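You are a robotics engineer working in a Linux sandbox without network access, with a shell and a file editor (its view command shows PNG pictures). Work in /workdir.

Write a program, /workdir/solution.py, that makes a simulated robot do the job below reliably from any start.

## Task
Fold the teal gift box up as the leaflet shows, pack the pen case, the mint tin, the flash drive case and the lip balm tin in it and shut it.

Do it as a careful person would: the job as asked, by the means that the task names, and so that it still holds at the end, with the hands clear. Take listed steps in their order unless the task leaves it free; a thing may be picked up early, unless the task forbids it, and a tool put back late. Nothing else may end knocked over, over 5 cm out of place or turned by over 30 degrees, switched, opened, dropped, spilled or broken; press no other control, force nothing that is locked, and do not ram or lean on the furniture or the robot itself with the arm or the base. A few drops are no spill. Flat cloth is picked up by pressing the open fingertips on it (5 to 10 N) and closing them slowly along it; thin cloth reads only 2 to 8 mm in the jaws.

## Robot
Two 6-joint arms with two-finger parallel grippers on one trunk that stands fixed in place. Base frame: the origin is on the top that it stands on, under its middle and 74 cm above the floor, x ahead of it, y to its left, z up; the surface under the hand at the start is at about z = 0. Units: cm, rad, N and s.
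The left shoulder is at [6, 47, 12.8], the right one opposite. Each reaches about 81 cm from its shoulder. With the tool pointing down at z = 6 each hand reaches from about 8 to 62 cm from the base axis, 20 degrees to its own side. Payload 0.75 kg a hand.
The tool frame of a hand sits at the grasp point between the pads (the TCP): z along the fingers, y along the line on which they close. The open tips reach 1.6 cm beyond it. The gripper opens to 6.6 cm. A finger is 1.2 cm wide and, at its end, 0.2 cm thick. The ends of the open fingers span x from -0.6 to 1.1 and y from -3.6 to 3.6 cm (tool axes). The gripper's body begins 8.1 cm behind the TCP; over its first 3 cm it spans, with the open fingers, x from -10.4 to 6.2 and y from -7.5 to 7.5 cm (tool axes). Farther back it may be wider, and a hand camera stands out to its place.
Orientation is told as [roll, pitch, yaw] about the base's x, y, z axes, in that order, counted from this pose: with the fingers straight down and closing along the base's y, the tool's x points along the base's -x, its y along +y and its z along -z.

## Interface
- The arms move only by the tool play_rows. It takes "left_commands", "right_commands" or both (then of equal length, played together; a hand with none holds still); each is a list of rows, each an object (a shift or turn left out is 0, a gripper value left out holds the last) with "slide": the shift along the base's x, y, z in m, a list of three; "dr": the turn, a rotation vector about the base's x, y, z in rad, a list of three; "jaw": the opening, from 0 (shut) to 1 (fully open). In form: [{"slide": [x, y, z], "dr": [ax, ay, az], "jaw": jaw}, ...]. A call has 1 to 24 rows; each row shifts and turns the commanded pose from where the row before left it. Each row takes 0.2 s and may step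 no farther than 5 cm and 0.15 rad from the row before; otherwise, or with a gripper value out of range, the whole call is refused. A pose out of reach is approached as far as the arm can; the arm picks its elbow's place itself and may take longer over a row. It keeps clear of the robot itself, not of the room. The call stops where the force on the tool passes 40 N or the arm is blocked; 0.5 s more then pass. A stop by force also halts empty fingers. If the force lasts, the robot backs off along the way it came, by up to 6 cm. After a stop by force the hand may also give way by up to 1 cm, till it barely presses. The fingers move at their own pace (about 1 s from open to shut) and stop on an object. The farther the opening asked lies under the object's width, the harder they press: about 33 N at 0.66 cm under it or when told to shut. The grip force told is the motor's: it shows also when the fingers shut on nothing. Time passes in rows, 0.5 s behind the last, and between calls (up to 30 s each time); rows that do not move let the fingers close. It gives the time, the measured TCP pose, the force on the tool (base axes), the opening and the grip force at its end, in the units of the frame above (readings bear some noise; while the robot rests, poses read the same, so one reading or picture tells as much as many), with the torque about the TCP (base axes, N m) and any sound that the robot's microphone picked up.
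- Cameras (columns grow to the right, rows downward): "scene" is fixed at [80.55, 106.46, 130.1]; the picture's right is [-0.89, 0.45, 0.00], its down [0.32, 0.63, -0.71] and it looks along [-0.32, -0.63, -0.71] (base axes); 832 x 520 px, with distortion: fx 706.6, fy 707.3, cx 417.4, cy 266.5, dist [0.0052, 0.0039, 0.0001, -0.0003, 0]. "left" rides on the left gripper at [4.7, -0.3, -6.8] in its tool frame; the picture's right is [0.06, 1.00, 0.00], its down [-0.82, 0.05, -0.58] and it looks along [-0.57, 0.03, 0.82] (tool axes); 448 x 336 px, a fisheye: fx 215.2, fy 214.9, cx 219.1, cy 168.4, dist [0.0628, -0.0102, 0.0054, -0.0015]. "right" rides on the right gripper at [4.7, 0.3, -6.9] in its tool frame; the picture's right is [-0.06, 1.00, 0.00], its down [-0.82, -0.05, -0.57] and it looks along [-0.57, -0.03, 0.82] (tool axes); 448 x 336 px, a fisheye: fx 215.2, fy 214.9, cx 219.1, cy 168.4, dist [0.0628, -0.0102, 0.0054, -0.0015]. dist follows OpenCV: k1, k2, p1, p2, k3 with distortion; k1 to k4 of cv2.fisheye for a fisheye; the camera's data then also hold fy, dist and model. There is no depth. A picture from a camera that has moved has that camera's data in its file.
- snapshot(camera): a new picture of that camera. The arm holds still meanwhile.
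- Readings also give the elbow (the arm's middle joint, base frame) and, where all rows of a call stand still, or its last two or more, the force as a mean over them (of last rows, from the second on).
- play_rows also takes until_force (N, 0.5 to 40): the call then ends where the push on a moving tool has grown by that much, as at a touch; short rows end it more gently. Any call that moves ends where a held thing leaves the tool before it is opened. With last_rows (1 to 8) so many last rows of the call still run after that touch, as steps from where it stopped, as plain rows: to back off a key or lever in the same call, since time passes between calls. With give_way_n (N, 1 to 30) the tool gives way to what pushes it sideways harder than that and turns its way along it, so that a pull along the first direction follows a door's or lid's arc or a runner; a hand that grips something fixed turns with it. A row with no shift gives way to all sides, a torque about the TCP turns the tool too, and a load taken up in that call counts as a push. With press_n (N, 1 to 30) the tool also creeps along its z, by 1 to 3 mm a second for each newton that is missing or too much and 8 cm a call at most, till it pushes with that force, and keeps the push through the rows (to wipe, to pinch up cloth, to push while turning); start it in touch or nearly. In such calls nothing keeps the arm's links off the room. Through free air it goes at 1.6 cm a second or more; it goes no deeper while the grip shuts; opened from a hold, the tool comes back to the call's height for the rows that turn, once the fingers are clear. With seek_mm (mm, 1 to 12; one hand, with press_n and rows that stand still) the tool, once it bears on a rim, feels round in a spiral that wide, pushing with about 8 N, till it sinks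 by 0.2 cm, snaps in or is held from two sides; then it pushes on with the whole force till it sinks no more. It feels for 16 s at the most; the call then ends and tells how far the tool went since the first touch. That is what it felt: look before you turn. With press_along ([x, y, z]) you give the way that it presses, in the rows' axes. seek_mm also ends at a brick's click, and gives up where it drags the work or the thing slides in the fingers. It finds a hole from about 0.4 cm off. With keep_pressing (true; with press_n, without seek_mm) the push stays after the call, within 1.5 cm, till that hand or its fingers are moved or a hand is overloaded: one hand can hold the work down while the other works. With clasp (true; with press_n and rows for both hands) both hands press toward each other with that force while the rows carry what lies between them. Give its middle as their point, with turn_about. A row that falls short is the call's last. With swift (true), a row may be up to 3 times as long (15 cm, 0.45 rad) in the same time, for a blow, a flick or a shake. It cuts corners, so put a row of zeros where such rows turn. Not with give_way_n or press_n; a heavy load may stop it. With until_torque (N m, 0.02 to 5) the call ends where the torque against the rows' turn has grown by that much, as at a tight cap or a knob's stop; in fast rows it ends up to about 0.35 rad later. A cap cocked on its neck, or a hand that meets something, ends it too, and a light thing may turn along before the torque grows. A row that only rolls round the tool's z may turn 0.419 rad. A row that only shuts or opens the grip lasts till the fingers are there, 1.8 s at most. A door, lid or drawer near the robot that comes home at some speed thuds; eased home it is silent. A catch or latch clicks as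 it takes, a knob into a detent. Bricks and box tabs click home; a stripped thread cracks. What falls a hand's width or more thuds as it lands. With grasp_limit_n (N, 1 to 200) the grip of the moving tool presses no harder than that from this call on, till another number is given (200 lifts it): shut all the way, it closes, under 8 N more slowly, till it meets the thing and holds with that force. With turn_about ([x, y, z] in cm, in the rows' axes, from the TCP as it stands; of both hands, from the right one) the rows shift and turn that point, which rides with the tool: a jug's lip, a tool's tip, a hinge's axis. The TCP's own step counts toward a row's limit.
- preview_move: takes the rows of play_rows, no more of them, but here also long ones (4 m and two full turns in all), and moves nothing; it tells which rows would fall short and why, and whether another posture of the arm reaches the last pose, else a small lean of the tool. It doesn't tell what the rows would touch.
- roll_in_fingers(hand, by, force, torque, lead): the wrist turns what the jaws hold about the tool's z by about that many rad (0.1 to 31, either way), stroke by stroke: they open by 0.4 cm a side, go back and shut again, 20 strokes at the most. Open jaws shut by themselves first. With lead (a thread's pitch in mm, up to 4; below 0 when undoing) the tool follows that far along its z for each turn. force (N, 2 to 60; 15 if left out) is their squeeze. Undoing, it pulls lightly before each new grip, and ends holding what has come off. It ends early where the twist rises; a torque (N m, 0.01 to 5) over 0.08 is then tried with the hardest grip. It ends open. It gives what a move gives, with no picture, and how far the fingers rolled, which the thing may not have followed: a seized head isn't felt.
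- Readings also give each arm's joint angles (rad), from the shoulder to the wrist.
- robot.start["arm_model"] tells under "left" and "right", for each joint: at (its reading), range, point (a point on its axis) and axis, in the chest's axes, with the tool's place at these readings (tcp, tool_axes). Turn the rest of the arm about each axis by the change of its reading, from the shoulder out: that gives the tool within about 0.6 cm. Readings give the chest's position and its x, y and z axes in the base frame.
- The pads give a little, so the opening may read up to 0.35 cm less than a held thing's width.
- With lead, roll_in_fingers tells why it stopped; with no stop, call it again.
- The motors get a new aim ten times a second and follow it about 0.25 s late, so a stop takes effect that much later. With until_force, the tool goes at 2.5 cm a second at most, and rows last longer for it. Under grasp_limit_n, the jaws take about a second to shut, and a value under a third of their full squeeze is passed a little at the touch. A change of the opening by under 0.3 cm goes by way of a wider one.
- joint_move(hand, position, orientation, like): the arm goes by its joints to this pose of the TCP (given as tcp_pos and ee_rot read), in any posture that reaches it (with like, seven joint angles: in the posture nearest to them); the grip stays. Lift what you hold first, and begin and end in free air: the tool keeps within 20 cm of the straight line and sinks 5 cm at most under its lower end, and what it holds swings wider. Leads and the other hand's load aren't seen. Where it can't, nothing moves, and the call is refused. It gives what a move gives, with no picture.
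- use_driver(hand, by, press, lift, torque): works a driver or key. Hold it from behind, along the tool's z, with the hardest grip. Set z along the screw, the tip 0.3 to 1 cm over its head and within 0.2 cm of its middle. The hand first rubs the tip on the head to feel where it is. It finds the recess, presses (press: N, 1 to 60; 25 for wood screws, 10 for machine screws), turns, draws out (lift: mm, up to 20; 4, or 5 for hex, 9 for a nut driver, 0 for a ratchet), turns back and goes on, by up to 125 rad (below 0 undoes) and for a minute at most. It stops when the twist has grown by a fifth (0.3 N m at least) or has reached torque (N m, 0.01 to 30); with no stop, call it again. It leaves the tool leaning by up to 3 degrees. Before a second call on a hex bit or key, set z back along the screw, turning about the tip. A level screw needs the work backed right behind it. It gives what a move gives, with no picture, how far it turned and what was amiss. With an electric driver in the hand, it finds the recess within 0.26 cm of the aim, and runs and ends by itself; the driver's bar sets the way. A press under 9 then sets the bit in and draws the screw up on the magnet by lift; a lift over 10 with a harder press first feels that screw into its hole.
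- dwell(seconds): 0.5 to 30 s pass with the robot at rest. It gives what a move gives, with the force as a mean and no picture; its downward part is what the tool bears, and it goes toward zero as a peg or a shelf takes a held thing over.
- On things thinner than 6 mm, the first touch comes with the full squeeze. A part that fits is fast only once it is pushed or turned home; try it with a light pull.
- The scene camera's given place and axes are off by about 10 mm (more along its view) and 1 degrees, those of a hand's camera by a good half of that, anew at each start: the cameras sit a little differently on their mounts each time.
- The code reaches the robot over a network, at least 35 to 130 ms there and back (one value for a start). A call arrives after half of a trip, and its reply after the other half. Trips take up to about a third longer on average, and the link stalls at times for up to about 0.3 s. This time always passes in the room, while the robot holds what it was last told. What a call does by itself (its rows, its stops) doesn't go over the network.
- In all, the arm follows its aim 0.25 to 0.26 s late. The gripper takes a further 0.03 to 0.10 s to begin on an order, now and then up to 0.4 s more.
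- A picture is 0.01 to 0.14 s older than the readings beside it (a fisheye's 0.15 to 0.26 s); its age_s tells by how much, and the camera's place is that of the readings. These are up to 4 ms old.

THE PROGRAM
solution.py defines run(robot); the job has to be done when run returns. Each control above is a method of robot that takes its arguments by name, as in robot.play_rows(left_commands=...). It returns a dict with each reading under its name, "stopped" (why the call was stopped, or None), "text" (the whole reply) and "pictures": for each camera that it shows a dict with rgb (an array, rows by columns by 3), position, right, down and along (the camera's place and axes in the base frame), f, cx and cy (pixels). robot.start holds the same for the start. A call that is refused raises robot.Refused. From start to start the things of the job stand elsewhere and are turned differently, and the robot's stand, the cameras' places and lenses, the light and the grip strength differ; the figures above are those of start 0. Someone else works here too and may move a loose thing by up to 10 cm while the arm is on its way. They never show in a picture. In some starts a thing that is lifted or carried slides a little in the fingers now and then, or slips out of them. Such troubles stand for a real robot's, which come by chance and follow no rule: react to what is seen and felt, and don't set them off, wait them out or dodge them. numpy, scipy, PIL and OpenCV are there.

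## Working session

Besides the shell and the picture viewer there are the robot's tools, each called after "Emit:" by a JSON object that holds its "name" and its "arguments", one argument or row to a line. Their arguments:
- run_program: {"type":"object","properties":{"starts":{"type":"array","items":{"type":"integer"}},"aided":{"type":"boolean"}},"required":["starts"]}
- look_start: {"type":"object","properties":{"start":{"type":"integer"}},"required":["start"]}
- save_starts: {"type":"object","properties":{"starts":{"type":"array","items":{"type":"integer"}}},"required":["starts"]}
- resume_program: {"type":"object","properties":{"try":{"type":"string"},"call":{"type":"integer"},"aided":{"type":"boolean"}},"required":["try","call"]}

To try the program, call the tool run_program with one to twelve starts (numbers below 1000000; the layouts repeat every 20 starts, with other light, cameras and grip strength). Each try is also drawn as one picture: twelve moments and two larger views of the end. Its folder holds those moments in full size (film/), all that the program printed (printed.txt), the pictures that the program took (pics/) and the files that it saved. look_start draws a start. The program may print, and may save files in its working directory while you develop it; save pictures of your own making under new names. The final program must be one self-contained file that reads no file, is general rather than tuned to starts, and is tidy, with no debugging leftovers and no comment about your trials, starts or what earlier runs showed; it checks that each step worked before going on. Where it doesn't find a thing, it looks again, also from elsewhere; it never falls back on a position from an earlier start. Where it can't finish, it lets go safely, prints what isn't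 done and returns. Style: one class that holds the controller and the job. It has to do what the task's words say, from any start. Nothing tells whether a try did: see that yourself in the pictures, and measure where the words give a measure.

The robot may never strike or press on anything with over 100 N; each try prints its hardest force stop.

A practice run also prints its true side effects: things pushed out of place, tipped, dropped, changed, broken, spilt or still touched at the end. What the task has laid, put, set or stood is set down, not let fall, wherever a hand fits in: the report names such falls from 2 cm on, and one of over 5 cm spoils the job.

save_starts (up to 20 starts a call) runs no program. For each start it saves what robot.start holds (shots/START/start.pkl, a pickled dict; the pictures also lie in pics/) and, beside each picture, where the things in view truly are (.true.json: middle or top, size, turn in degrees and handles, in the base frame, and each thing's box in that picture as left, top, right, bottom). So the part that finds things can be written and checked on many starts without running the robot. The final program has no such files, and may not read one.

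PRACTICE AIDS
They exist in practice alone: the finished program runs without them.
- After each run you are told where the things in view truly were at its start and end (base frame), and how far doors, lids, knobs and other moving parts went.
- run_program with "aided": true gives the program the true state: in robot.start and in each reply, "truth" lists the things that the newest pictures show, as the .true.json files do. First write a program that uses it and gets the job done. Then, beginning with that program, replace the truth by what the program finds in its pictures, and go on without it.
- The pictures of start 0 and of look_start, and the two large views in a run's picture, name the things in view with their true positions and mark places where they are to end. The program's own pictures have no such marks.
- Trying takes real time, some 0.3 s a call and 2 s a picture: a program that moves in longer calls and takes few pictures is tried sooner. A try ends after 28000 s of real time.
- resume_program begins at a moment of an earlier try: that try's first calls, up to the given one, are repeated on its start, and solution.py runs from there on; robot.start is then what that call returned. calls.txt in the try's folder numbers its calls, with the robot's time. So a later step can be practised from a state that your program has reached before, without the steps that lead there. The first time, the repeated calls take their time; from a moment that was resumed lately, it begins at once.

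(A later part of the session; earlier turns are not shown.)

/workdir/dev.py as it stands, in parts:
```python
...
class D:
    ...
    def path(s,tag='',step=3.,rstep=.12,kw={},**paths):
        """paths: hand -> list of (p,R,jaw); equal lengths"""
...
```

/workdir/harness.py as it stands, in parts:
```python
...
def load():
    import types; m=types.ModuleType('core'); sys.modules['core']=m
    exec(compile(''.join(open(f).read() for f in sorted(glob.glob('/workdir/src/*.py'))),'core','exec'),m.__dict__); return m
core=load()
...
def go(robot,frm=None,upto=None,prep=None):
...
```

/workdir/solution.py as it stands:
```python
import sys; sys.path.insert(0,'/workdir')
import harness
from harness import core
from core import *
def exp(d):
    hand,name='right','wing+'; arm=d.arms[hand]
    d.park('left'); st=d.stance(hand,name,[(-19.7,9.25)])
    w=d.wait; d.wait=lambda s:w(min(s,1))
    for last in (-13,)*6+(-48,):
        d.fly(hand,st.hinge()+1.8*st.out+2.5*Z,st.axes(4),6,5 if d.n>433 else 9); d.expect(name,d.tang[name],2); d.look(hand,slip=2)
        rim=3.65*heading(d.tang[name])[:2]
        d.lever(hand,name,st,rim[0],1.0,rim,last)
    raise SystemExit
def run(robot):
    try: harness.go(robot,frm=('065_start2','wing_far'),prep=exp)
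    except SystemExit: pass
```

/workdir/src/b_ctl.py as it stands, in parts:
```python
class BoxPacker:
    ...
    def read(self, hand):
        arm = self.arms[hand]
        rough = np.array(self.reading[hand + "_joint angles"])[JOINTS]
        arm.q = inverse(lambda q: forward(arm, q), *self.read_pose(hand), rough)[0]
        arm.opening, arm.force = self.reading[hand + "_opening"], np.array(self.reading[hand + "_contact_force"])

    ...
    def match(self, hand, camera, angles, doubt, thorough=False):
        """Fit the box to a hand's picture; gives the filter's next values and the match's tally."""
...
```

```bash
cd /workdir && cat src/c_job.py
```

```text
    # ------------------------------------------------------------ card

    def spot(self, name, at, angles=None, behind=0.0):
        """Where a point of the flat blank is with some hinges at other angles, or so far off its outer face."""
        R, shift = panel_frames({**self.angles, **(angles or {})})[name]
        return R @ [*at, CARD / 2 - behind] + shift

    def slope(self, name):
        """How steeply a panel stands."""
        return sum(self.angles[n] for n in NAMES if carried_by(name, n))

    def pin(self, hand, at, R, force=20):
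        """Hold the box down with the open fingertips."""
        self.fly(hand, (*at, 1.5), R, JAW)
        self.touch(hand, at, R, 0, CARD + 0.5 * abs(R[2, 0]))
        self.play({hand: [(self.arms[hand].goal, -k * force * Z, None) for k in (0.5, 1)]})

    def stance(self, hand, name, places):
        """The place on a flat panel's hinge, and the way to hold the hand there, for folding it up."""
        axis = PANELS[name][2]
        out = np.array([-axis[1], axis[0], 0.0])
        toward = np.degrees(np.arctan2(out[1], out[0]))

        def poses(option):
            hinge = self.spot(PANELS[name][0], option[0])
            axes = [leaning(toward, tilt, *option[1:]) for tilt in (8, 8, -10, -30, -48)]
            tips = hinge + np.array([3 * out + 8 * Z] + 4 * [1.5 * Z])
            return [(tip - R @ TIP, R) for tip, R in zip(tips, axes)]

        place, spin, aside = self.choose(hand, [
            (abs(aside) / 30 + 0.1 * k, (place, spin, aside))
            for k, place in enumerate(places) for spin in (0, 180) for aside in (0, -12, 12, -24, 24)], poses)
        return SimpleNamespace(
            out=out, outer=1 if spin else -1, corner=abs(np.sin(np.radians(aside))) / 2,
            axes=lambda tilt: leaning(toward, tilt, spin, aside),
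            hinge=lambda: self.spot(PANELS[name][0], place) * [1, 1, 0])

    def lever(self, hand, name, st, span, inset, rim, last=-48):
        """Lift a panel: one fingertip presses at its hinge, the other's pad tilts its far end up.

        The pad bears at a span from the hinge; on its way down it passes a rim (out, up).
        """
        arm, slope, gap = self.arms[hand], self.slope(name), min(JAW, span + inset + 0.7)
        first = np.degrees(CARD / gap) + 0.4
        at = st.hinge() + (CARD + st.corner) * Z - inset * st.out
        wide = max(0.0, rim[0] + 0.5 + inset - gap) * st.out
        self.trace(hand, [at + wide + (rim[1] + k) * Z for k in (1.5, -1) if rim[1] + k > 1],
                   st.axes(first), -st.outer, jaw=gap)
        self.touch(hand, at[:2], st.axes(first), -st.outer, at[2])
        self.play({hand: [(arm.goal, -9 * Z, None)]})
        self.rec(hand, 'P')
        self.grip(hand, 0, 7.5)
        self.rec(hand, 'G')
        pivot = TIP - st.outer * (arm.opening - 0.2) / 2 * Y
        at[:2] = (self.tip(hand, -st.outer) + 0.1 * st.out)[:2]

        def pose(tilt, shift, push=None):
            return at + shift - st.axes(tilt) @ pivot, st.axes(tilt), push

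        for tilts, squeeze in ((np.r_[first, np.linspace(first, -4, 3)], 7.5), (np.linspace(-4, last, 11), 13)):
            if arm.opening > span - 1.2:
                self.play({hand: self.line(hand, [pose(t, 0, -22 * Z) for t in tilts], jaw=0)}, grasp_limit_n=squeeze)
                self.rec(hand, 'R')
        if arm.opening > span - 1.8:
            self.wait(8)
            self.expect(name, 0.55 * (slope - last), 8)
        tilt = -np.degrees(np.arcsin(st.outer * self.tool_pose(hand)[1][2, 1]))
        away = [pose(tilt, 0.5 * Z + 0.3 * st.out), pose(tilt, 1.5 * Z + 0.5 * st.out), pose(tilt / 2, 4 * Z)]
        self.play({hand: self.line(hand, away, jaw=arm.opening + 1)}, grasp_limit_n=200)

    def crease(self, hand, name, st, width, last, hold, first=8):
        """Grip a raised panel and bend it well over, so that it springs back to about upright."""
        arm, R, slope = self.arms[hand], st.axes(first), self.slope(name)
        edge = width * np.cos(np.radians(slope)) + 0.5
        gap = edge + 0.3
        low = st.hinge() + (edge - gap / 2) * st.out + (0.2 + st.corner + gap / 2 * np.sin(np.radians(first))) * Z
        self.trace(hand, [low + k * Z for k in (width, 2, 0.8, 0)], R, jaw=gap, step=1, trim=False)
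        axis = np.cross(Z, st.out)
        down = R[:, 2] - (R[:, 2] @ axis) * axis
        for k in range(6):
            # The panel lifts the hand as the jaws straighten it; the hand follows it over the hinge.
            height = self.tip(hand)[2] + (k == 0)
            over = st.hinge() + (CARD / 2 + st.corner) * Z + down * (height - st.corner - CARD / 2) / down[2]
            self.hold_here(hand)
            self.play({hand: self.line(hand, [(over - R @ TIP, R, -6 * Z)], 0.6, 0)}, grasp_limit_n=200)
            if k and arm.force[2] < 13:
                break
        hinge, (p, axes, _) = self.tip(hand) - down * (self.tip(hand)[2] - CARD / 2) / down[2], self.tool_pose(hand)

        def pose(tilt, push=None):
            return hinge - st.axes(tilt) @ axes.T @ (hinge - p), st.axes(tilt), push

        self.play({hand: self.line(hand, [pose(t, -8 * Z) for t in np.linspace(first, last, 10)])})
        self.rec(hand, 'crease')
        held, rest = self.holds_card(hand), 0.57 * (90 - last)
        if held:
            self.wait(hold)
        self.play({hand: self.line(hand, [pose(t) for t in np.linspace(last, 90 - rest, 4)])}, False)
        self.let_go(hand)
        self.expect(name, rest if held else slope, 4 if held else 15)
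        return held

    def holds_card(self, hand):
        return 0.1 < self.arms[hand].opening < 0.6

    def sweep(self, hand, poses, step=2.5):
        """Go through tool poses with card in or against the fingers."""
        self.play({hand: self.line(hand, [(p, R, None) for p, R in poses], step)}, trim=False)

    def let_go(self, hand):
        """Open a little and draw the fingers out along the tool."""
        self.grip(hand, self.arms[hand].opening + 2)
        self.trace(hand, self.tip(hand) - 4.5 * self.tool_pose(hand)[1][:, 2])

    def fold_up(self, hand, name, places, width, inset=1.0, last=-41, hold=15):
        """Fold a flat panel up with one hand; gives the stance that it took."""
        st = self.stance(hand, name, places)
        for attempt in range(12):
            height = 2.5 + width * np.sin(np.radians(self.slope(name)))
            self.fly(hand, st.hinge() + width / 2 * st.out + height * Z, st.axes(4), 6, 5 if attempt else 9)
            self.look(hand, *[name] * (attempt > 0), slip=2)
            if self.slope(name) > 0.5 * (90 - last):
                return st
            if self.slope(name) < 18:
                rim = width * heading(self.slope(name))[:2]
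                self.lever(hand, name, st, rim[0], inset, rim)
            elif self.crease(hand, name, st, width, last, hold):
                return st
        raise Trouble(f"the {name} does not come up")

    def spanning(self, hand, st, stages, push=None):
        """Rows that put the two fingertips at (outer, inner) places, stage by stage."""
        arm, plan = self.arms[hand], []
        start = arm.goal, arm.push
        for outer, inner in stages:
            gap = outer - inner
            jaw, R = np.linalg.norm(gap), st.axes(-np.degrees(np.arctan2(gap[2], gap @ st.out)))
            plan += self.line(hand, [((outer + inner) / 2 - R @ TIP, R, push)], 0.6, jaw)
            arm.goal, arm.push = plan[-1][:2]
        arm.goal, arm.push = start
        return plan

    def flatten(self, hand, name, st, width, last=166):
        """Press a raised panel down onto its parent, so that it springs back to just past upright."""
        arm, radius = self.arms[hand], width - 0.9
        inner = st.hinge() - (width + 0.6) * st.out + (CARD + st.corner) * Z

        def outer(angle):
            c, s, _ = heading(angle)
            return st.hinge() + (radius * c + CARD / 2 * s) * st.out + (radius * s + CARD / 2 * (1 - c) + st.corner) * Z

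        R = st.axes(-20)
        self.trace(hand, inner + 4.5 * Z, R, -st.outer, jaw=JAW)
        self.touch(hand, inner[:2], R, -st.outer, inner[2])
        inner[2] = self.tip(hand, -st.outer)[2]
        self.expect(name, 0.58 * last, 8)
        self.play({hand: [(arm.goal, -14 * Z, None)]})
        for angle in (80, 102, 122, 138, 152, last):
            self.play({hand: self.spanning(hand, st, [(outer(angle), inner)], -16 * Z)})
        self.rec(hand, 'flat')
        self.wait(8)
        self.play({hand: self.spanning(hand, st, [(outer(a), inner) for a in (138, 102, 70)], -8 * Z)})
        self.trace(hand, self.tip(hand) + 5 * Z)

    def astride(self, name, at, way, angles=None, above=0.0):
        """The tool's pose with the fingers either side of a panel, or drawn back from it."""
        toward = 180 if name == "flap" else 90 * np.sign(at[1])
        R = panel_frames({**self.angles, **(angles or {})})[name][0] @ leaning(toward, 90, *way)
        return self.spot(name, at, angles) - R @ (TIP + above * Z), R

    def clasp(self, hand, name, at, way, slip):
        """Grip a standing panel from above."""
        p, R = self.astride(name, at, way, above=5.5)
        self.fly(hand, p + R @ TIP, R, 4.4, 9)
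        self.look(hand, slip=slip)
        self.take_hold(hand, name, at, way)

    def take_hold(self, hand, name, at, way):
        self.play({hand: self.line(hand, [(*self.astride(name, at, way, above=a), None) for a in (3.5, 1, 0)], 1.2)})
        self.grip(hand, 0)
        self.rec(hand, 'clasp', name)
        if not self.holds_card(hand):
            raise Trouble(f"the {hand} hand missed the {name}")

    def hold_side(self, hand, name, end):
        """Grip a side wall toward one end (-1 or 1), leaning on that way to leave room for the other hand."""
        at = (3 * end, 11.6 if "+" in name else -11.6)
        way = self.choose(hand, [(0.3 + end * self.astride(name, at, way)[1][0, 2], way) for _, way in ways(15)],
                          lambda way: [self.astride(name, at, way, above=a) for a in (7, 0)])
        self.clasp(hand, name, at, way, slip=1.5)

    def press_over(self, hand, name, last=160):
        """Push a raised side wall nearly flat, so that it springs back to upright."""
        sign = 1 if "+" in name else -1

        def poses(way, angles, behind=CARD / 2):
            R = leaning(90 * sign, *way)
            finger = TIP + (1 if way[1] else -1) * 2.5 * Y
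            return [(self.spot(name, (0, 13.1 * sign), {name: a}, behind) - R @ finger, R) for a in angles]

        way = self.choose(
            hand, [(abs(aside) / 40 + abs(tilt - 30) / 40, (tilt, spin, aside))
                   for tilt in (20, 30) for spin in (0, 180) for aside in (0, -15, 15)],
            lambda way: poses(way, (60, 110, last)))
        p, R = poses(way, [self.angles[name] - 8], 1.0)[0]
        self.fly(hand, p + R @ TIP + 3 * Z, R, 5, 9)
        self.look(hand)
        arc = poses(way, [self.angles[name] - 8], 1.0) + poses(way, np.linspace(self.angles[name], last - 24, 8))
        self.sweep(hand, arc, 1.0)
        for pose in poses(way, last - np.array([16, 10, 5, 0])):
            if np.linalg.norm(self.arms[hand].force) < 28:
                self.play({hand: self.line(hand, [(*pose, -5 * Z)])}, False)
            self.wait(2.5)
            self.rec(hand, 'over')
        self.sweep(hand, poses(way, np.linspace(last, 80, 7)), 1.0)
        self.trace(hand, self.tip(hand) + 4 * Z)
        self.rec(hand, 'rest')
        self.expect(name, 90, 2)
        for ear in ("front ear" + name[-1], "back ear" + name[-1]):
            self.expect(ear, self.angles[ear] - 18, 10)

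    def fold_ear(self, hand, name, top=158):
        """Grip an ear and turn it well over about its hinge."""
        hinge = PANELS[name][1][0]
        at, rest = (hinge + 3.7 * np.sign(hinge), 12.6 if "+" in name else -12.6), 0.57 * top
        way = self.choose(
            hand, ways(24), lambda way: [self.astride(name, at, way, above=6)]
            + [self.astride(name, at, way, {name: a}) for a in np.linspace(self.angles[name], top, 10)])
        self.clasp(hand, name, at, way, slip=0.5)
        self.sweep(hand, [self.astride(name, at, way, {name: a}) for a in np.linspace(self.angles[name], top, 14)])
        self.rec(hand, 'ear')
        held = self.holds_card(hand)
        self.wait(5)
        self.sweep(hand, [self.astride(name, at, way, {name: a}) for a in np.linspace(top, rest, 6)])
        self.let_go(hand)
        self.rec(hand, 'rest')
        self.expect(name, rest, 5)
        if not held:
            raise Trouble(f"the {name} slipped from the fingers")
```

```bash
cd /workdir && cat src/d_job.py
```

```text
    # ------------------------------------------------------------ folding

    def locate(self, *unsure):
        """Find the box in the scene's picture, then measure it and the arms with the hands' cameras."""
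        for hand in self.arms:
            self.park(hand)
        camera = self.call("snapshot", camera="scene")["pictures"]["scene"]
        guess, spans = (np.array([22, 0, 0]), (30, 180)) if self.first_place is None else (self.state[:3], (14, 32))
        shapes = [{**self.angles, **dict(zip(("back", "lid", "flap"), rest))} for rest in LID_RESTS if "lid" in unsure]
        (_, place), self.angles = max(((search_box(camera, angles, guess, spans), angles)
                                       for angles in shapes or [self.angles]), key=lambda found: found[0][0])
        self.state[:3] = place
        self.loosen(2, 3)
        self.near, self.far = ("right", "left") if self.box_frame()[0][1, 1] > 0 else ("left", "right")
        near, far = self.near, self.far
        self.doubt.update(dict.fromkeys(unsure, 10))
        views = [((0, -15, 14), leaning(-90, 15), (0, 15, 14), leaning(90, 25, 180), 14)]
        if self.first_place is None:
            views.append(((3, -11, 7), leaning(-90, 15, 70), (2, 14, 7), leaning(90, 25, 240), 8))
        for near_tip, near_axes, far_tip, far_axes, height in views:
            self.play({near: self.flight(near, near_tip, near_axes, JAW, height),
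                       far: self.flight(far, far_tip, far_axes, JAW, height)})
            self.look(near, *unsure)
            self.look(far, *unsure)
        if self.first_place is None:
            self.first_place = self.state[:2].copy()

    def sides(self):
        self.park(self.far)
        for name, v in (("side-", -9.65), ("side+", 9.65)):
            if self.angles[name] < 65:
                self.fold_up(self.near, name, [(u, v) for u in (0, 3, -3)], 4.7)

    def ears(self, sign):
        """Set one side wall upright and turn its ears in, while the other hand holds the other wall."""
        hand, holder, other = (self.far, self.near, "-") if sign == "+" else (self.near, self.far, "+")
        ears = ["back ear" + sign, "front ear" + sign]
        if sign == "+":
            ahead = max(24.5, self.first_place[0] + 1.5)
            self.slide(ahead, 20.3 - 0.36 * ahead)
        view = ((0, 11, 11), leaning(90, 25, -90)) if sign == "+" else ((0, -11, 11), leaning(-90, 15, -90))
        for top in (158, 162, 166):
            for ear, end in zip(ears, (1, -1)):
                if self.angles[ear] < 86:
                    self.hold_side(holder, "side" + other, end)
                    if self.angles["side" + sign] < 84:
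                        self.press_over(hand, "side" + sign)
                    self.fold_ear(hand, ear, top)
                    self.let_go(holder)
                    self.fly(hand, *view, JAW)
                    self.look(hand, ear, slip=1)
            if min(self.angles[ear] for ear in ears) >= 86:
                return
        raise Trouble("the ears do not stay turned in")

    def front(self):
        """Crease the inner wall, then lift the front wall off the table."""
        near = self.near
        self.slide(self.first_place[0] + 4.5, 16)
        if self.angles["inner"] < 65:
            self.fold_up(near, "inner", [(12.5, 0), (12.5, -1.5)], 4.45, 0.2)
        st = self.stance(near, "front", [(7.15, 0)])

        def rim():
            return self.spot("inner", (16.95, 0))[[0, 2]] - [7.15, 0]

        for attempt in range(8):
            self.fly(near, st.hinge() + 3.3 * X + (rim()[1] + 2) * Z, st.axes(4), JAW, 9)
            self.look(near, *["front"] * (attempt > 0), slip=2)
            if self.angles["front"] > 20:
                return
            self.lever(near, "front", st, self.spot("top", (12.5, 0))[0] - 7, 0.2, rim())
        raise Trouble("the front wall does not come up")

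    def slide(self, ahead, aside):
        """Draw the empty box square to the robot, so far ahead of it and so far toward the near hand."""
        near, R = self.near, leaning(-90, 8, -90)
        place = np.array([ahead, aside * np.sign(self.arms[near].points[1, 1]), 0])
        self.park(self.far)
        self.fly(near, (0, 0, 9), R, JAW)
        for count in range(5):
            self.look(near, slip=2)
            (B, origin), askew = self.box_frame(), (self.state[2] + 90) % 180 - 90
            if np.linalg.norm(place - origin) < 1.5 + 0.2 * count and abs(askew) < 4 + 2 * count:
                return
            self.pin(near, (0, 0), R, force=10)
            self.trace(near, self.tip(near) + (place - origin) @ B, about(Z, -askew) @ R, push=-10 * Z, step=1.0)
            self.state[:3] = *place[:2], self.state[2] - askew
            self.trace(near, self.tip(near) + 8 * Z, R)
        raise Trouble("the box does not follow the hand")

    def roll(self):
        """Stand the front wall up, roll the inner wall over the ears and press its tabs into their slots."""
        near, far, clicks = self.near, self.far, self.clicks
        self.slide(max(30, self.first_place[0] + 4.5), 16)
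        if self.angles["top"] < 70 or self.angles["front"] < 80:
            self.fly(near, (15, -10, 11), leaning(0, 15))
            self.fly(far, (-3, 3, 10), leaning(125, 31, -90), JAW)
            self.look(far)
            self.pin(far, (-3, 0.5), leaning(125, 31, -90))
            self.tuck_inner()
            self.trace(far, self.tip(far) + 8 * Z)
            self.press_tabs()
            self.hold_here(near)
            self.grip(near, JAW)
            self.trace(near, self.tip(near) + 7 * Z)
            if self.clicks == clicks:
                for name, angle in (("front", 55), ("top", 40), ("inner", 80)):
                    self.expect(name, angle, 15)
                raise Trouble("the tabs did not click home")
        for name, angle in (("front", 89.5), ("top", 79), ("inner", 100), ("front ear+", 90), ("front ear-", 90)):
            self.expect(name, angle, 0.3)
        for name in ("side+", "side-"):
            self.expect(name, 90, 1)

    def tuck_inner(self):
        """One finger lifts the front wall; the other then folds the inner wall down behind it."""
        near, v = self.near, -2.0

        def pose(tip, tilt, way):
            R = leaning(0, tilt, *way)
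            return tip - R @ (TIP + JAW / 2 * Y), R

        def front(angle):
            return self.spot("front", (10.9, v), {"front": angle}, 0.2)

        way = self.choose(near, ways(30, [180]), lambda way: [pose(np.array([13, v, z]), 42, way) for z in (8, 1.4)]
                          + [pose(front(90) - z * Z, tilt, way) for tilt, z in ((42, 0), (20, 0), (0, 2))])
        st = SimpleNamespace(out=X, axes=lambda tilt: leaning(0, tilt, *way))
        p, R = pose(np.array([14, v, 7]), 42, way)
        self.fly(near, p + R @ TIP, R, JAW)
        self.look(near)
        knee = self.spot("top", (12.5, v))
        tips = [knee + (1.2, 0, 1), knee + (1.0, 0, -1), *map(front, np.linspace(self.angles["front"] + 5, 92, 7))]
        self.sweep(near, [pose(tip, 42, way) for tip in tips], 0.8)
        self.rec(near, 'up')
        for top, inner, tilt in ((0, 62, 42), (3, 85, 30), (6, 105, 16), (9, 122, 6), (14, 136, 0), (40, 126, 0), (75, 102, 0)):
            tip = self.spot("inner", (16.1, v), {"front": 90, "top": top, "inner": inner}, CARD / 2)
            outer = np.array([7.25, v, tip[2] - (7.25 - tip[0]) * np.tan(np.radians(tilt))])
            self.play({near: self.spanning(near, st, [(outer, tip)], (-3, 0, -8 * (inner > 70)))}, trim=False)
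        self.grip(near, 0)
        self.hold_here(near)
        self.play({near: [(self.arms[near].goal, -6 * Z, None)]})
        self.rec(near, 'pinched')
        if not 0.5 < self.arms[near].opening < 1.6:
            raise Trouble("the inner wall did not fold down behind the front wall")
        for name, angle in (("front", 90), ("top", 58), ("inner", 122)):
            self.expect(name, angle, 6)

    def press_tabs(self):
        """Press on the rolled wall's top while the near hand guides it loosely, until the tabs click."""
        far, at, clicks = self.far, np.array([6.6, 6.0, 0]), self.clicks
        lean = self.choose(far, [(tilt / 100 + cost, (90, tilt, *way)) for tilt in (20, 30, 40) for cost, way in ways(12)],
                           lambda lean: [tip_at(at + z * Z, leaning(*lean)) for z in (9, 5)])
        R = leaning(*lean)
        self.fly(far, at + 7.5 * Z, R, 5, 8)
        self.look(far, slip=1)
        self.grip(self.near, 0.9, 8)
        self.trace(far, [at + z * Z for z in (6.2, 5.8, 5.5)], R, trim=False, step=0.5, jaw=0)
        for force in (10, 20, 28, 33, 38, 42):
            if self.clicks == clicks and np.linalg.norm(self.arms[far].force) < 32:
                self.trace(far, at + 5.3 * Z, R, push=-force * Z, trim=False)
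                self.wait(3)
                self.rec(far, 'press', force)
        self.trace(far, at + (0, 2, 9), R)

    def wing(self, sign):
        name, v = "wing" + sign, 9.25 if sign == "+" else -9.25
        self.park(self.far)
        st = self.fold_up(self.near, name, [(u, v) for u in (-19.7, -18)], 3.65, hold=0.5)
        self.look(self.near, slip=2)
        for last in (166, 170, 174):
            if self.angles[name] < 90:
                self.flatten(self.near, name, st, 3.65, last)
                self.fly(self.near, st.hinge() - 4 * st.out + 9 * Z, st.axes(0), JAW, 8)
                self.look(self.near, name, slip=1)
        if self.angles[name] < 88:
            raise Trouble("a wing of the lid does not stay up")

    def flap(self):
        """The flap is bent only half over: its spring is what holds the lid shut."""
        self.park(self.far)
        self.fold_up(self.near, "flap", [(-25.2, v) for v in (0, -2)], 3.8, last=-20, hold=6)

    def hold_rim(self):
        """Hold the box down by the top of its far side wall, out of the lid's way."""
        far, at = self.far, np.array([3.9, 8.7, 4.4])
        R = leaning(*self.choose(far, [(abs(tilt - 48) / 15, (90, tilt, -90)) for tilt in (36, 42, 48)],
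                                 lambda lean: [tip_at(at + z * Z, leaning(*lean)) for z in (5, 0)]))
        self.fly(far, at + (0, -3, 6), R, JAW)
        self.look(far, slip=2)
        self.trace(far, [at + z * Z for z in (2, 1.2, 0.7, 0.2)], R, step=0.8, trim=False, jaw=4)
        self.hold_here(far)
        self.play({far: [(self.arms[far].goal, force * np.array([0, -0.2, -1]), None) for force in (8, 16)]})
        self.rec(far, 'rim', self.tip(far))
        if self.tip(far)[2] < 4:
            raise Trouble("the hand missed the box's rim")

    def raise_back(self):
        """Lift the lid by its flap until the back wall stands; it then rests half open."""
        near, far, at = self.near, self.far, (-26.6, 3)
        if self.angles["back"] > 30:
            return

        def arc(way, first, last, count):
            return [self.astride("flap", at, way, {"back": a, "lid": min(8, a / 3)}) for a in np.linspace(first, last, count)]

        self.fly(near, (-22, -6, 12), leaning(-90, 10))
        self.hold_rim()
        way = self.choose(near, ways(30), lambda way: [self.astride("flap", at, way, above=6)] + arc(way, 0, 86, 5))
        R = self.astride("flap", at, way)[1]
        self.fly(near, (-19, 0, 10), R, JAW)
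        self.look(near, slip=0.5)
        self.trace(near, self.spot("flap", at) + 5 * Z, R, jaw=3.5)
        self.take_hold(near, "flap", at, way)
        self.sweep(near, arc(way, self.angles["back"], 86, 16))
        self.rec(near, 'up')
        self.wait(5)
        self.sweep(near, arc(way, 86, 42, 7))
        self.let_go(near)
        self.expect("back", 42, 6)
        self.expect("lid", 0, 2)
        self.trace(far, self.tip(far) + (0, -3, 6))
        self.look(far, "back")
        if self.angles["back"] < 30:
            raise Trouble("the back wall did not come up")
        self.trace(near, self.tip(near) + (0, -14, 0))

    def stop_behind(self):
        """Set the far hand's shut fingers behind the back wall, to keep the box from sliding back."""
        far, at = self.far, np.array([-7.85, 2.5, 3.0])
        R = leaning(*self.choose(
            far, [((150 - toward) / 100 + (38 - tilt) / 40, (toward, tilt, -90)) for toward in (120, 135, 150) for tilt in (30, 38)],
            lambda lean: [tip_at(at + shift, leaning(*lean)) for shift in (np.array([-3, 0, 4]), 0)]))
        self.trace(far, [self.tip(far) + (0, 0.3, 1.5), self.tip(far) + (0, 5, 5)], step=1)
        self.fly(far, (-11, 15, 10), R, JAW, 10)
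        self.trace(far, at + (-4, 2, 6), R)
        self.look(far, slip=1)
        self.trace(far, [at + (-3, 0, 3), at - X], R, jaw=0, step=1)
        self.trace(far, at, R, step=0.4)

    def nudge(self, aside):
        """Push the packed box by its far wall until it stands so far toward the near hand."""
        far, R = self.far, leaning(90, 24, -90)
        way = aside - abs(self.state[1])
        if way > 2:
            self.park(self.near)
            self.fly(far, (0, 11.5, 9), R, JAW)
            self.look(far, slip=1.5)
            self.trace(far, [(0, 11.5, 3), (0, 10.3 - way, 3)], R, step=1)
            self.state[:2] -= way * self.box_frame()[0][:2, 1]
            self.trace(far, [(0, 11.5, 4), (0, 11.5, 9)], R)

    def shut(self):
        """One finger pushes the lid over from behind; the other tucks the flap in behind the front wall."""
        near, far, v = self.near, self.far, 1.5
        if self.is_shut():
            return
        self.nudge(14.5)
        self.hold_rim()

        def behind(back, lid):
            if back + lid < 90:
                return self.spot("lid", (-25.2, v), {"back": back, "lid": lid}) - (0.2, 0, 2.8)
            return self.spot("lid", (-22.4, v), {"back": back, "lid": lid}, 0.2)

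        def pose(tip, tilt, way):
            R = leaning(0, tilt, *way)
            return tip - R @ (TIP + JAW / 2 * Y), R

        def pinch(lid, outer, push):
            self.play({near: self.spanning(near, st, [(outer, behind(90, lid))], push)}, trim=False)
            self.rec(near, lid)

        bent = min(self.angles["lid"], 52)
        tips = [behind(back, self.angles["lid"]) for back in np.linspace(self.angles["back"], 90, 7)]
        tips = [tips[0] - 1.5 * X, *tips, *(behind(90, lid) for lid in np.linspace(bent, 52, 6))]
        way = self.choose(near, ways(12, [0]), lambda way: [pose(tip, 0, way) for tip in tips[::3]])
        st = SimpleNamespace(out=X, axes=lambda tilt: leaning(0, tilt, *way))
        p, R = pose(tips[0], 0, way)
        self.fly(near, p + R @ TIP, R, JAW, 21)
        self.expect("back", 90, 0.5)
        self.expect("lid", 50, 6)
        self.sweep(near, [pose(tip, 0, way) for tip in tips], 1.2)
        self.rec(near, 'half')
        self.stop_behind()
        for lid, flap in ((58, 55), (60, 75), (62, 92), (65, 104)):
            pinch(lid, self.spot("flap", (-28.3, v), {"lid": lid, "flap": flap}, CARD / 2), ((55 - flap) / 12, 0, -3))
        for lid, u, z in ((69, 5.6, 6.5), (73, 5.5, 5.9), (76, 5.6, 5.9)):
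            pinch(lid, np.array([u, v, z]), (-4, 0, -4))
        for lid, u in ((79, 6.2), (83, 6.6), (87, 7.0), (90, 7.0)):
            if self.arms[near].force[2] < 20:
                pinch(lid, np.array([u, v, 5.8]), -5 * Z)
        self.play({near: [(self.arms[near].goal, -8 * Z, None)]})
        self.trace(far, [self.tip(far) + (-2, 0, 2), self.tip(far) + (-3, 6, 7)])
        self.wait(5)
        self.trace(near, self.tip(near) + 8 * Z, step=0.6)
        self.wait(10)
        self.locate("back", "lid")
        if not self.is_shut():
            raise Trouble("the lid did not stay shut")

    def is_shut(self):
        return self.angles["back"] > 85 and self.angles["lid"] > 86
```

```bash
cd /workdir && cat src/e_pack.py src/f_steps.py; cat Q; cat L; cat ed.py
```

```text
    # ------------------------------------------------------------ packing

    def see(self, name, around, span, camera=None, floor=0.4, sides=4):
        """A gift's place and the heading of its grip line in the far hand's picture; None if it isn't seen."""
        camera = camera or self.picture(self.far)
        pose, score = find_gift(camera, GIFTS[name], around, span, floor, sides)
        self.seen(name, camera, around, span, floor, sides, pose, score)
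        return pose if score > (0.22 if GIFTS[name].round else 0.33) else None

    def survey(self, name, first):
        """Look for a gift from one place after another."""
        far, (B, origin), R = self.far, self.box_frame(), leaning(90, 30, -90)
        side = np.sign(self.arms[far].points[1, 1])
        for x, y in np.roll([(24, 29), (26, 36), (32, 22), (18, 22), (30, 2), (38, 12), (36, 34)], -first, 0):
            tip = (np.array([x, side * y, 22]) - origin) @ B
            if self.posture(far, *tip_at(tip, R)) is not None:
                self.fly(far, tip, R, JAW)
                pose = self.see(name, tip[:2] - (0, 8), 26)
                if pose is not None:
                    return pose
        raise Trouble(f"the {name} is nowhere to be seen")

    def hover(self, name):
        """Bring the open hand over a gift, until the picture shows it right underneath; gives pose and lean."""
        far, gift, pose = self.far, GIFTS[name], None
        for count in range(6):
            pose = self.survey(name, count) if pose is None else pose
            lean = self.choose(
                far, [(abs(tilt - 24) / 10, (pose[2] + turned, tilt, -90)) for tilt in (24, 14)
                      for turned in (range(0, 360, 30) if gift.round else (90, 270))],
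                lambda lean: [tip_at((*pose[:2], z), leaning(*lean)) for z in (8.5, 0.6)])
            self.fly(far, (*pose[:2], 8), leaning(*lean), JAW)
            before, pose = pose, self.see(name, pose[:2], 12)
            if pose is not None:
                turned = 0 if gift.round else (pose[2] - before[2] + 90) % 180 - 90
                if np.linalg.norm((pose - before)[:2]) < 1.5 and abs(turned) < 12:
                    return pose, (lean[0] + turned, *lean[1:])
        raise Trouble(f"the {name} is not to be made out from close by")

    def holds_gift(self):
        return self.held is not None and abs(self.arms[self.far].opening - GIFTS[self.held.name].size[0] + 0.1) < 0.5

    def pick(self, name):
        """Grip a gift just above what it lies on, and lift it."""
        far, (pose, lean) = self.far, self.hover(name)
        at, R = pose[:2] - 0.2 * heading(lean[0])[:2], leaning(*lean)
        self.trace(far, (*at, 3.6), R, jaw=min(JAW, GIFTS[name].size[0] + 1.8))
        self.trace(far, [(*at, z) for z in (3.0, 1.3)], R, step=0.7, trim=False)
        floor = self.feel(far, at, R, 0, np.arange(1.0, -1, -0.16))
        if floor > 1.6:
            raise Trouble(f"a finger came down on the {name}")
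        self.trace(far, (*at, floor + 0.45), R)
        self.grip(far, 0)
        B, origin = self.box_frame()
        self.held = SimpleNamespace(name=name, tilt=lean[1], hang=self.tip(far)[2] - floor + 0.2,
                                    taken=(B @ self.tip(far) + origin, B @ R))
        self.rec(far, 'grip', round(floor, 2), round(self.held.hang, 2))
        if not self.holds_gift():
            raise Trouble(f"the fingers missed the {name}")
        self.trace(far, [(*at, z) for z in (2.5, 8.5)], R, step=1.5)

    def set_down(self, at, R):
        """Lower the held gift till it rests, with the fingertips near a place, and let go."""
        far = self.far
        floor = self.feel(far, at[:2], R, 0, at[2] + np.arange(0.9, -1.5, -0.18))
        self.rec(far, 'put', round(floor - at[2], 2))
        if floor > at[2] + 1.1:
            raise Trouble(f"the {self.held.name} came down on something")
        self.hold_here(far)
        self.grip(far, self.arms[far].opening + 0.7)
        self.held = None
        self.trace(far, (*at[:2], 3), R, step=1.5)
        self.play({far: self.rise(far, 7)})

    def put(self, name):
        """Lay the held gift in its place, allowing for how it sits in the fingers."""
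        far, R, hang = self.far, leaning(90, self.held.tilt, -90), self.held.hang
        at = np.array([*GIFTS[name].place, CARD + hang]) - 0.2 * Y
        u = max(at[0], -3.4)
        self.fly(far, (u, 18, 8.5), R, None, 8.5)
        self.trace(far, (u, max(at[1], 0), 8.5), R)
        camera, tip = self.look(far, slip=2), self.tip(far)
        if not self.holds_gift():
            raise Trouble(f"the {name} slipped from the fingers")
        pose = self.see(name, tip[:2], 3, camera, tip[2] - hang, sides=3)
        if pose is not None:
            at[1] = GIFTS[name].place[1] - (pose[1] - tip[1])
        self.trace(far, [(u, max(at[1], -2.5), 7.5), (u, at[1], 4.5), (u, at[1], at[2] + 1.6), at + 1.2 * Z], R,
                   step=1, trim=False)
        self.set_down(at, R)

    def in_place(self, name):
        """Whether the far hand's camera shows a gift lying where it belongs in the box."""
        far, gift = self.far, GIFTS[name]
        for shift in (0, 4):
            self.fly(far, (max(gift.place[0], -3.4), max(gift.place[1], 0) + shift, 10), leaning(90, 24, -90), JAW, 10)
            pose = self.see(name, gift.place, 4, self.look(far, slip=1), CARD, sides=3)
            if pose is not None:
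                turned = 0 if gift.round else (pose[2] + 90) % 180 - 90
                return (abs(pose[:2] - gift.place) + abs(np.radians(turned)) * np.array(gift.size[1::-1]) / 2).max() < 1.4
        return False

    def pack(self, name):
        if self.held is None:
            self.park(self.near)
            self.pick(name)
        self.put(name)
        if not self.in_place(name):
            raise Trouble(f"the {name} does not lie in its place")

    # ------------------------------------------------------------ the job

    def steps(self):
        """What is to be done, how, and which hinges are left in doubt if it fails."""
        return [("find the blank", self.locate, []),
                ("fold up the sides", self.sides, ["side-", "side+"]),
                ("turn in the far ears", lambda: self.ears("+"), ["side+", "back ear+", "front ear+"]),
                ("turn in the near ears", lambda: self.ears("-"), ["side-", "back ear-", "front ear-"]),
                ("raise the front wall", self.front, ["front", "inner"]),
                ("roll the front wall in", self.roll, ["front", "top", "inner"]),
                ("fold the lid's near wing", lambda: self.wing("-"), ["wing-"]),
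                ("fold the lid's far wing", lambda: self.wing("+"), ["wing+"]),
                ("fold the lid's flap", self.flap, ["flap"]),
                ("raise the back wall", self.raise_back, ["back", "lid"]),
                ("bring the box near the gifts", lambda: self.slide(29.5, 7.5), []),
                *((f"pack the {name}", lambda name=name: self.pack(name), []) for name in GIFTS),
                ("shut the box", self.shut, ["back", "lid"])]

    def withdraw(self):
        """Take both hands off the box and out to their sides; a held gift stays in the hand."""
        if not self.holds_gift():
            self.held = None
        for hand, arm in self.arms.items():
            self.hold_here(hand)
            if hand != self.far or self.held is None:
                with suppress(Trouble):
                    self.grip(hand, arm.opening + 1.2 if self.angles["back"] > 30 and hand == self.far else JAW)
        for back, apart in ((5, 0), (3, 8)):
            with suppress(Trouble):
                poses = {hand: self.tool_pose(hand, arm.goal) for hand, arm in self.arms.items()}
                self.play({hand: self.line(hand, [(p - back * R[:, 2] + apart * self.homeward(hand), R, None)], 1.5)
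                           for hand, (p, R, _) in poses.items()})
        for hand in self.arms:
            with suppress(Trouble):
                self.park(hand)

    def put_back(self):
        """Return a held gift to where it was taken from."""
        (B, origin), (tip, R) = self.box_frame(), self.held.taken
        at = (tip - origin) @ B
        self.fly(self.far, at + 1.5 * Z, B.T @ R)
        self.set_down(at, B.T @ R)

    def attempt(self, what, step, hinges):
        """Do a step; after trouble, draw back, look at the box afresh and try again."""
        for count in range(4):
            try:
                if count and step != self.locate:
                    self.locate(*hinges)
                step()
                return True
            except Trouble as trouble:
                print(f"Trying to {what}: {trouble}.")
                self.note('TROUBLE', trouble)
                self.withdraw()
        return False

    def work(self):
        left = self.steps()
        while left and self.attempt(*left[0]):
            left.pop(0)
        if self.holds_gift():
            with suppress(Trouble):
                self.put_back()
        self.withdraw()
        print("Not done: " + "; ".join(step[0] for step in left) + "." if left else "The box is folded, packed and shut.")


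def run(robot):
    BoxPacker(robot).work()
#!/bin/bash
# brief view of the n newest runs
cd /workdir; for d in $(ls -d runs/* | tail -${1:-1}); do echo "## $d: $(grep ===== $d/log.txt | awk '{printf "%s@%s/%d ", $3,$1,$4}')"; grep -E "TROUBLE|BAD|TXT|^[0-9]+ final" $d/log.txt | grep -v "left the tool" | cut -c1-${W:-190} | head -${N:-14}; grep -A30 Traceback $d/printed.txt | tail -6; done; date
#!/bin/bash
# show the log of the n newest runs, from step S on; V=1 also shows the per-move lines
cd /workdir; for d in $(ls -d runs/* | tail -${1:-1}); do echo "## $d"; awk -v s="===== $S" 'index($0,s){p=1} p||/TROUBLE|TXT|BAD/' $d/log.txt | grep -v " touch . e" | grep -v "wait $" | { if [ -z "$V" ]; then grep -v "^[0-9]* [a-z_]* [lr] e\["; else cat; fi; } | cut -c1-${W:-150}; grep -A30 Traceback $d/printed.txt | tail -8; done; date
def sub(f,*pairs):
    p=f'/workdir/src/{f}.py' if '/' not in f else f
    s=open(p).read()
    for a,b in zip(pairs[::2],pairs[1::2]):
        assert s.count(a)==1,(f,a,s.count(a)); s=s.replace(a,b)
    open(p,'w').write(s)
```

```bash
cd /workdir && cat > build.py <<'EOF'
import glob,re,sys
src=''.join(open(f).read() for f in sorted(glob.glob('/workdir/src/*.py')))
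out=''.join(l for l in src.splitlines(True) if not re.match(r'\s*self\.(note|rec|seen)\(',l))
out=re.sub(r'\n{4,}','\n\n\n',out)
compile(out,'solution','exec')
open('/workdir/'+(sys.argv[1] if len(sys.argv)>1 else 'solution.py'),'w').write(out)
print(len(out.splitlines()),'lines; longest',max(map(len,out.splitlines())))
EOF
cat > H <<'EOF'
#!/bin/bash
# write a harness solution; args go to harness.go
printf "import sys; sys.path.insert(0,'/workdir')\nimport harness\ndef run(robot): harness.go(robot$1)\n" > /workdir/solution.py; cat /workdir/solution.py | tail -1
EOF
chmod +x H; python3 build.py v/final.py; ./H ",frm=('065_start13','shut')"
```

```text
1555 lines; longest 133
def run(robot): harness.go(robot,frm=('065_start13','shut'))
```

Emit:
{"name": "resume_program", "arguments": {
  "try": "065_start13",
  "call": 998,
  "aided": true
}}

```text
start 13: the program ran to its end; ended at 1751 s after 64 calls; force stops 0; side effects: none; picture: runs/068_start13/film.png
truly, at the start (base frame, cm): teal gift box middle [25.0, -12.0, 0.2], turned 90.0 degrees; pen case middle [35.9, 22.8, 1.4], turned -118.0 degrees; teal gift box inside top [24.8, -12.0, 0.3], turned 90.0 degrees; mint tin middle [31.3, 30.2, 1.3], turned -118.0 degrees; flash drive case middle [27.3, 22.6, 1.4], turned -118.0 degrees; lip balm tin middle [22.5, 30.0, 1.4], turned -118.0 degrees; teal gift box right front ear middle [34.7, 0.0, 0.2], turned to -0.0 degrees (shut 90.0, open 0.0); teal gift box front wall middle [34.5, -12.0, 0.2], turned to -0.0 degrees (shut 90.0, open 0.0); teal gift box wall top middle [37.2, -12.0, 0.2], turned to -0.0 degrees (shut 90.0, open 0.0); teal gift box inner wall middle [39.8, -12.0, 0.2], turned to 0.0 degrees (shut 90.0, open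 0.0); teal gift box right side middle [25.0, 0.0, 0.2], turned to 0.0 degrees (shut 90.0, open 0.0); teal gift box left front ear middle [34.7, -24.0, 0.2], turned to -0.0 degrees (shut 90.0, open 0.0); teal gift box right back ear middle [15.5, 0.0, 0.2], turned to 0.0 degrees (shut 90.0, open 0.0); teal gift box back wall middle [15.4, -12.0, 0.2], turned to -0.0 degrees (shut 90.0, open 0.0); teal gift box left side middle [25.0, -24.0, 0.2], turned to 0.0 degrees (shut 90.0, open 0.0); gift tray middle [28.9, 26.6, 0.6], turned -118.0 degrees
truly, at the end (base frame, cm): teal gift box middle [32.1, -14.1, 0.2], turned 97.0 degrees; teal gift box inside top [31.9, -14.2, 0.3], turned 97.0 degrees; gift tray middle [28.9, 26.6, 0.6], turned -118.0 degrees; teal gift box left lid wing middle [32.7, -23.2, 2.9], turned to 94.7 degrees (shut 90.0, open 0.0); teal gift box left side middle [33.2, -23.7, 2.5], turned to 91.1 degrees (shut 90.0, open 0.0); teal gift box left back ear middle [26.1, -21.9, 2.4], turned to 89.5 degrees (shut 90.0, open 0.0); teal gift box lid middle [31.4, -14.2, 4.7], turned to 93.9 degrees (shut 90.0, open 0.0); teal gift box back wall middle [24.8, -15.0, 2.5], turned to 87.4 degrees (shut 90.0, open 0.0); teal gift box wall top middle [38.9, -13.3, 4.9], turned to 76.9 degrees (shut 90.0, open 0.0); teal gift box inner wall middle [38.5, -13.4, 2.7], turned to 102.0 degrees (shut 90.0, open 0.0); teal gift box front wall middle [39.2, -13.3, 2.5], turned to 89.6 degrees (shut 90.0, open 0.0); teal gift box right back ear middle [24.4, -8.0, 2.5], turned to 89.6 degrees (shut 90.0, open 0.0); teal gift box right lid wing middle [30.5, -5.2, 2.9], turned to 95.5 degrees (shut 90.0, open 0.0); teal gift box right side middle [30.9, -4.5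, 2.5], turned to 89.4 degrees (shut 90.0, open 0.0)
truly, parts that move: teal gift box right front ear turns from 90 (shut) to 0 (open) degrees: -0 at the start, -31.4 to 155 on the way, 89.6 at the end; teal gift box front wall turns from 90 (shut) to 0 (open) degrees: -0 at the start, -0.3 to 90.7 on the way, 89.6 at the end; teal gift box wall top turns from 90 (shut) to 0 (open) degrees: -0 at the start, -0.6 to 79.7 on the way, 76.9 at the end; teal gift box inner wall turns from 90 (shut) to 0 (open) degrees: 0 at the start, 0 to 138.7 on the way, 102 at the end; teal gift box right side turns from 90 (shut) to 0 (open) degrees: 0 at the start, 0 to 149.4 on the way, 89.4 at the end; teal gift box left front ear turns from 90 (shut) to 0 (open) degrees: -0 at the start, -52.6 to 155.8 on the way, 89.6 at the end; teal gift box right back ear turns from 90 (shut) to 0 (open) degrees: 0 at the start, -32 to 154 on the way, 89.6 at the end; teal gift box back wall turns from 90 (shut) to 0 (open) degrees: -0 at the start, -0.7 to 90.5 on the way, 87.4 at the end
The box is folded, packed and shut.
```

```bash
cd /workdir && S=shut V=1 ./L | tail -60; ./H ""
```

```text
## runs/068_start13
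998 ===== shut 1635.3
999 nudge r e[-0.1 -0.1  0.5] F[2 0 2] 
1003 look l  171/182 d [ 0.    0.15 -0.07]  
1004 nudge  box[31.9, -14.5, 0.2, 97.0, 0]
1006 choose 0.58 (90, 48, -90)
1009 look l  179/189 d [0.04 0.06 0.01]  
1010 hold_rim l e[ 0.1 -0.   0.4] F[-1  0  5] 
1011 shut l e[-0.   0.1  0. ] F[ 4 -3 16] 
1011 rim [3.99 8.74 4.99] [-0.   0.1  0. ] [ 4. -4. 16.] 3.97 
1012 choose -0.2 (0, np.float64(0.0))
1016 shut  lid=50
1016 half [-0.2 -0.1  0.1] [-7. -5.  0.] 6.59 
1017 choose 0.96 (150, 38, -90)
1021 stop_behind  box[32.1, -14.3, 0.2, 96.0, 0]
1022 stop_behind  back=90
1024 look l  77/93 d [-0.32 -0.26  0.03] lid=53~3(50) ['s-']
1025 stop_behind  be-=90
1027 shut  lid=56 box[32.5, -14.2, 0.2, 96.0, 0]
1027 58 [-0.  -0.2 -0.1] [7. 6. 3.] 5.38 
1028 shut  lid=61 flap=82
1028 60 [-0.1 -0.1 -0.1] [-6. -6. -2.] 4.92 
1029 shut  back=88 lid=65 flap=94 box[32.3, -14.2, 0.2, 97.0, 0]
1029 62 [-0.2 -0.  -0.1] [-6. -6. -0.] 4.35 
1030 shut  back=85 lid=71 flap=104
1030 65 [-0.3  0.  -0.1] [-7. -7. -0.] 3.75 
1031 shut  lid=74 box[32.3, -14.2, 0.2, 96.0, 0]
1031 69 [-0.3  0.1 -0.2] [-5. -4.  0.] 4.18 
1032 shut  back=86 lid=78 flap=112
1032 73 [-0.2  0.  -0.2] [-4. -3.  2.] 3.29 
1033   TXT ['stopped in row 2 (right hand): the held thing left the tool; the commanded pose is now the measured one']
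1033 go on 1 {'left': array([ 0. , -4. ,  0.7]), 'right': array([-7.7, -8.1, -1. ])}
1034 play r e[-0.1  0.2  0.4] F[12  9  1] w+=96 flap=101 box[32.0, -14.2, 0.2, 97.0, 0]
1034 shut r e[-0.1  0.2  0.4] F[12  9  1] 
1034 76 [-0.1  0.2  0.4] [13.  8.  1.] 2.97 
1035 shut  lid=81 flap=92
1035 79 [0.1 0.2 0.3] [ 8.  8. -0.] 3.3 
1036 shut r e[0.  0.1 0.4] F[7 7 2] lid=84
1036 83 [0.  0.1 0.4] [8. 6. 2.] 3.45 
1037 shut  back=87 lid=88 flap=90
1037 87 [-0.   0.2  0.2] [7. 6. 1.] 3.66 
1038 shut  lid=90 flap=89
1038 90 [-0.1  0.2  0.3] [7. 5. 2.] 3.67 
1039 attempt  lid=92 flap=87
1040 shut l e[ 0.2 -0.6  1.7] F[ 1 -8 -1] 
1041 wait s+=89 lid=94 flap=86
1042 shut r e[0.  0.3 0.4] F[ 0 -1 -4] 
1044 locate l e[ 0.1 -0.1  0.4] F[ 1  0 -3] 
1051 look r BAD 149/336 d [-0.52 -3.34  0.02] back=88~3(87) lid=84~2(94) ['base', 'front', 's-', 'w+']
1051 look r  314/319 d [-0.54 -0.16  0.02] back=86~2(87) lid=94~2(94) 
1053 look l  311/399 d [0.03 0.19 0.05]  ['s+']
1061 ===== end 1751.0
1062 final {'fe+': 90, 'front': 90, 'top': 77, 'inner': 102, 's+': 89, 'fe-': 90, 'be+': 90, 'back': 87, 's-': 91, 'be-': 90, 'w-': 95, 'lid': 94, 'w+
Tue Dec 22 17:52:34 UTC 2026
def run(robot): harness.go(robot)
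```

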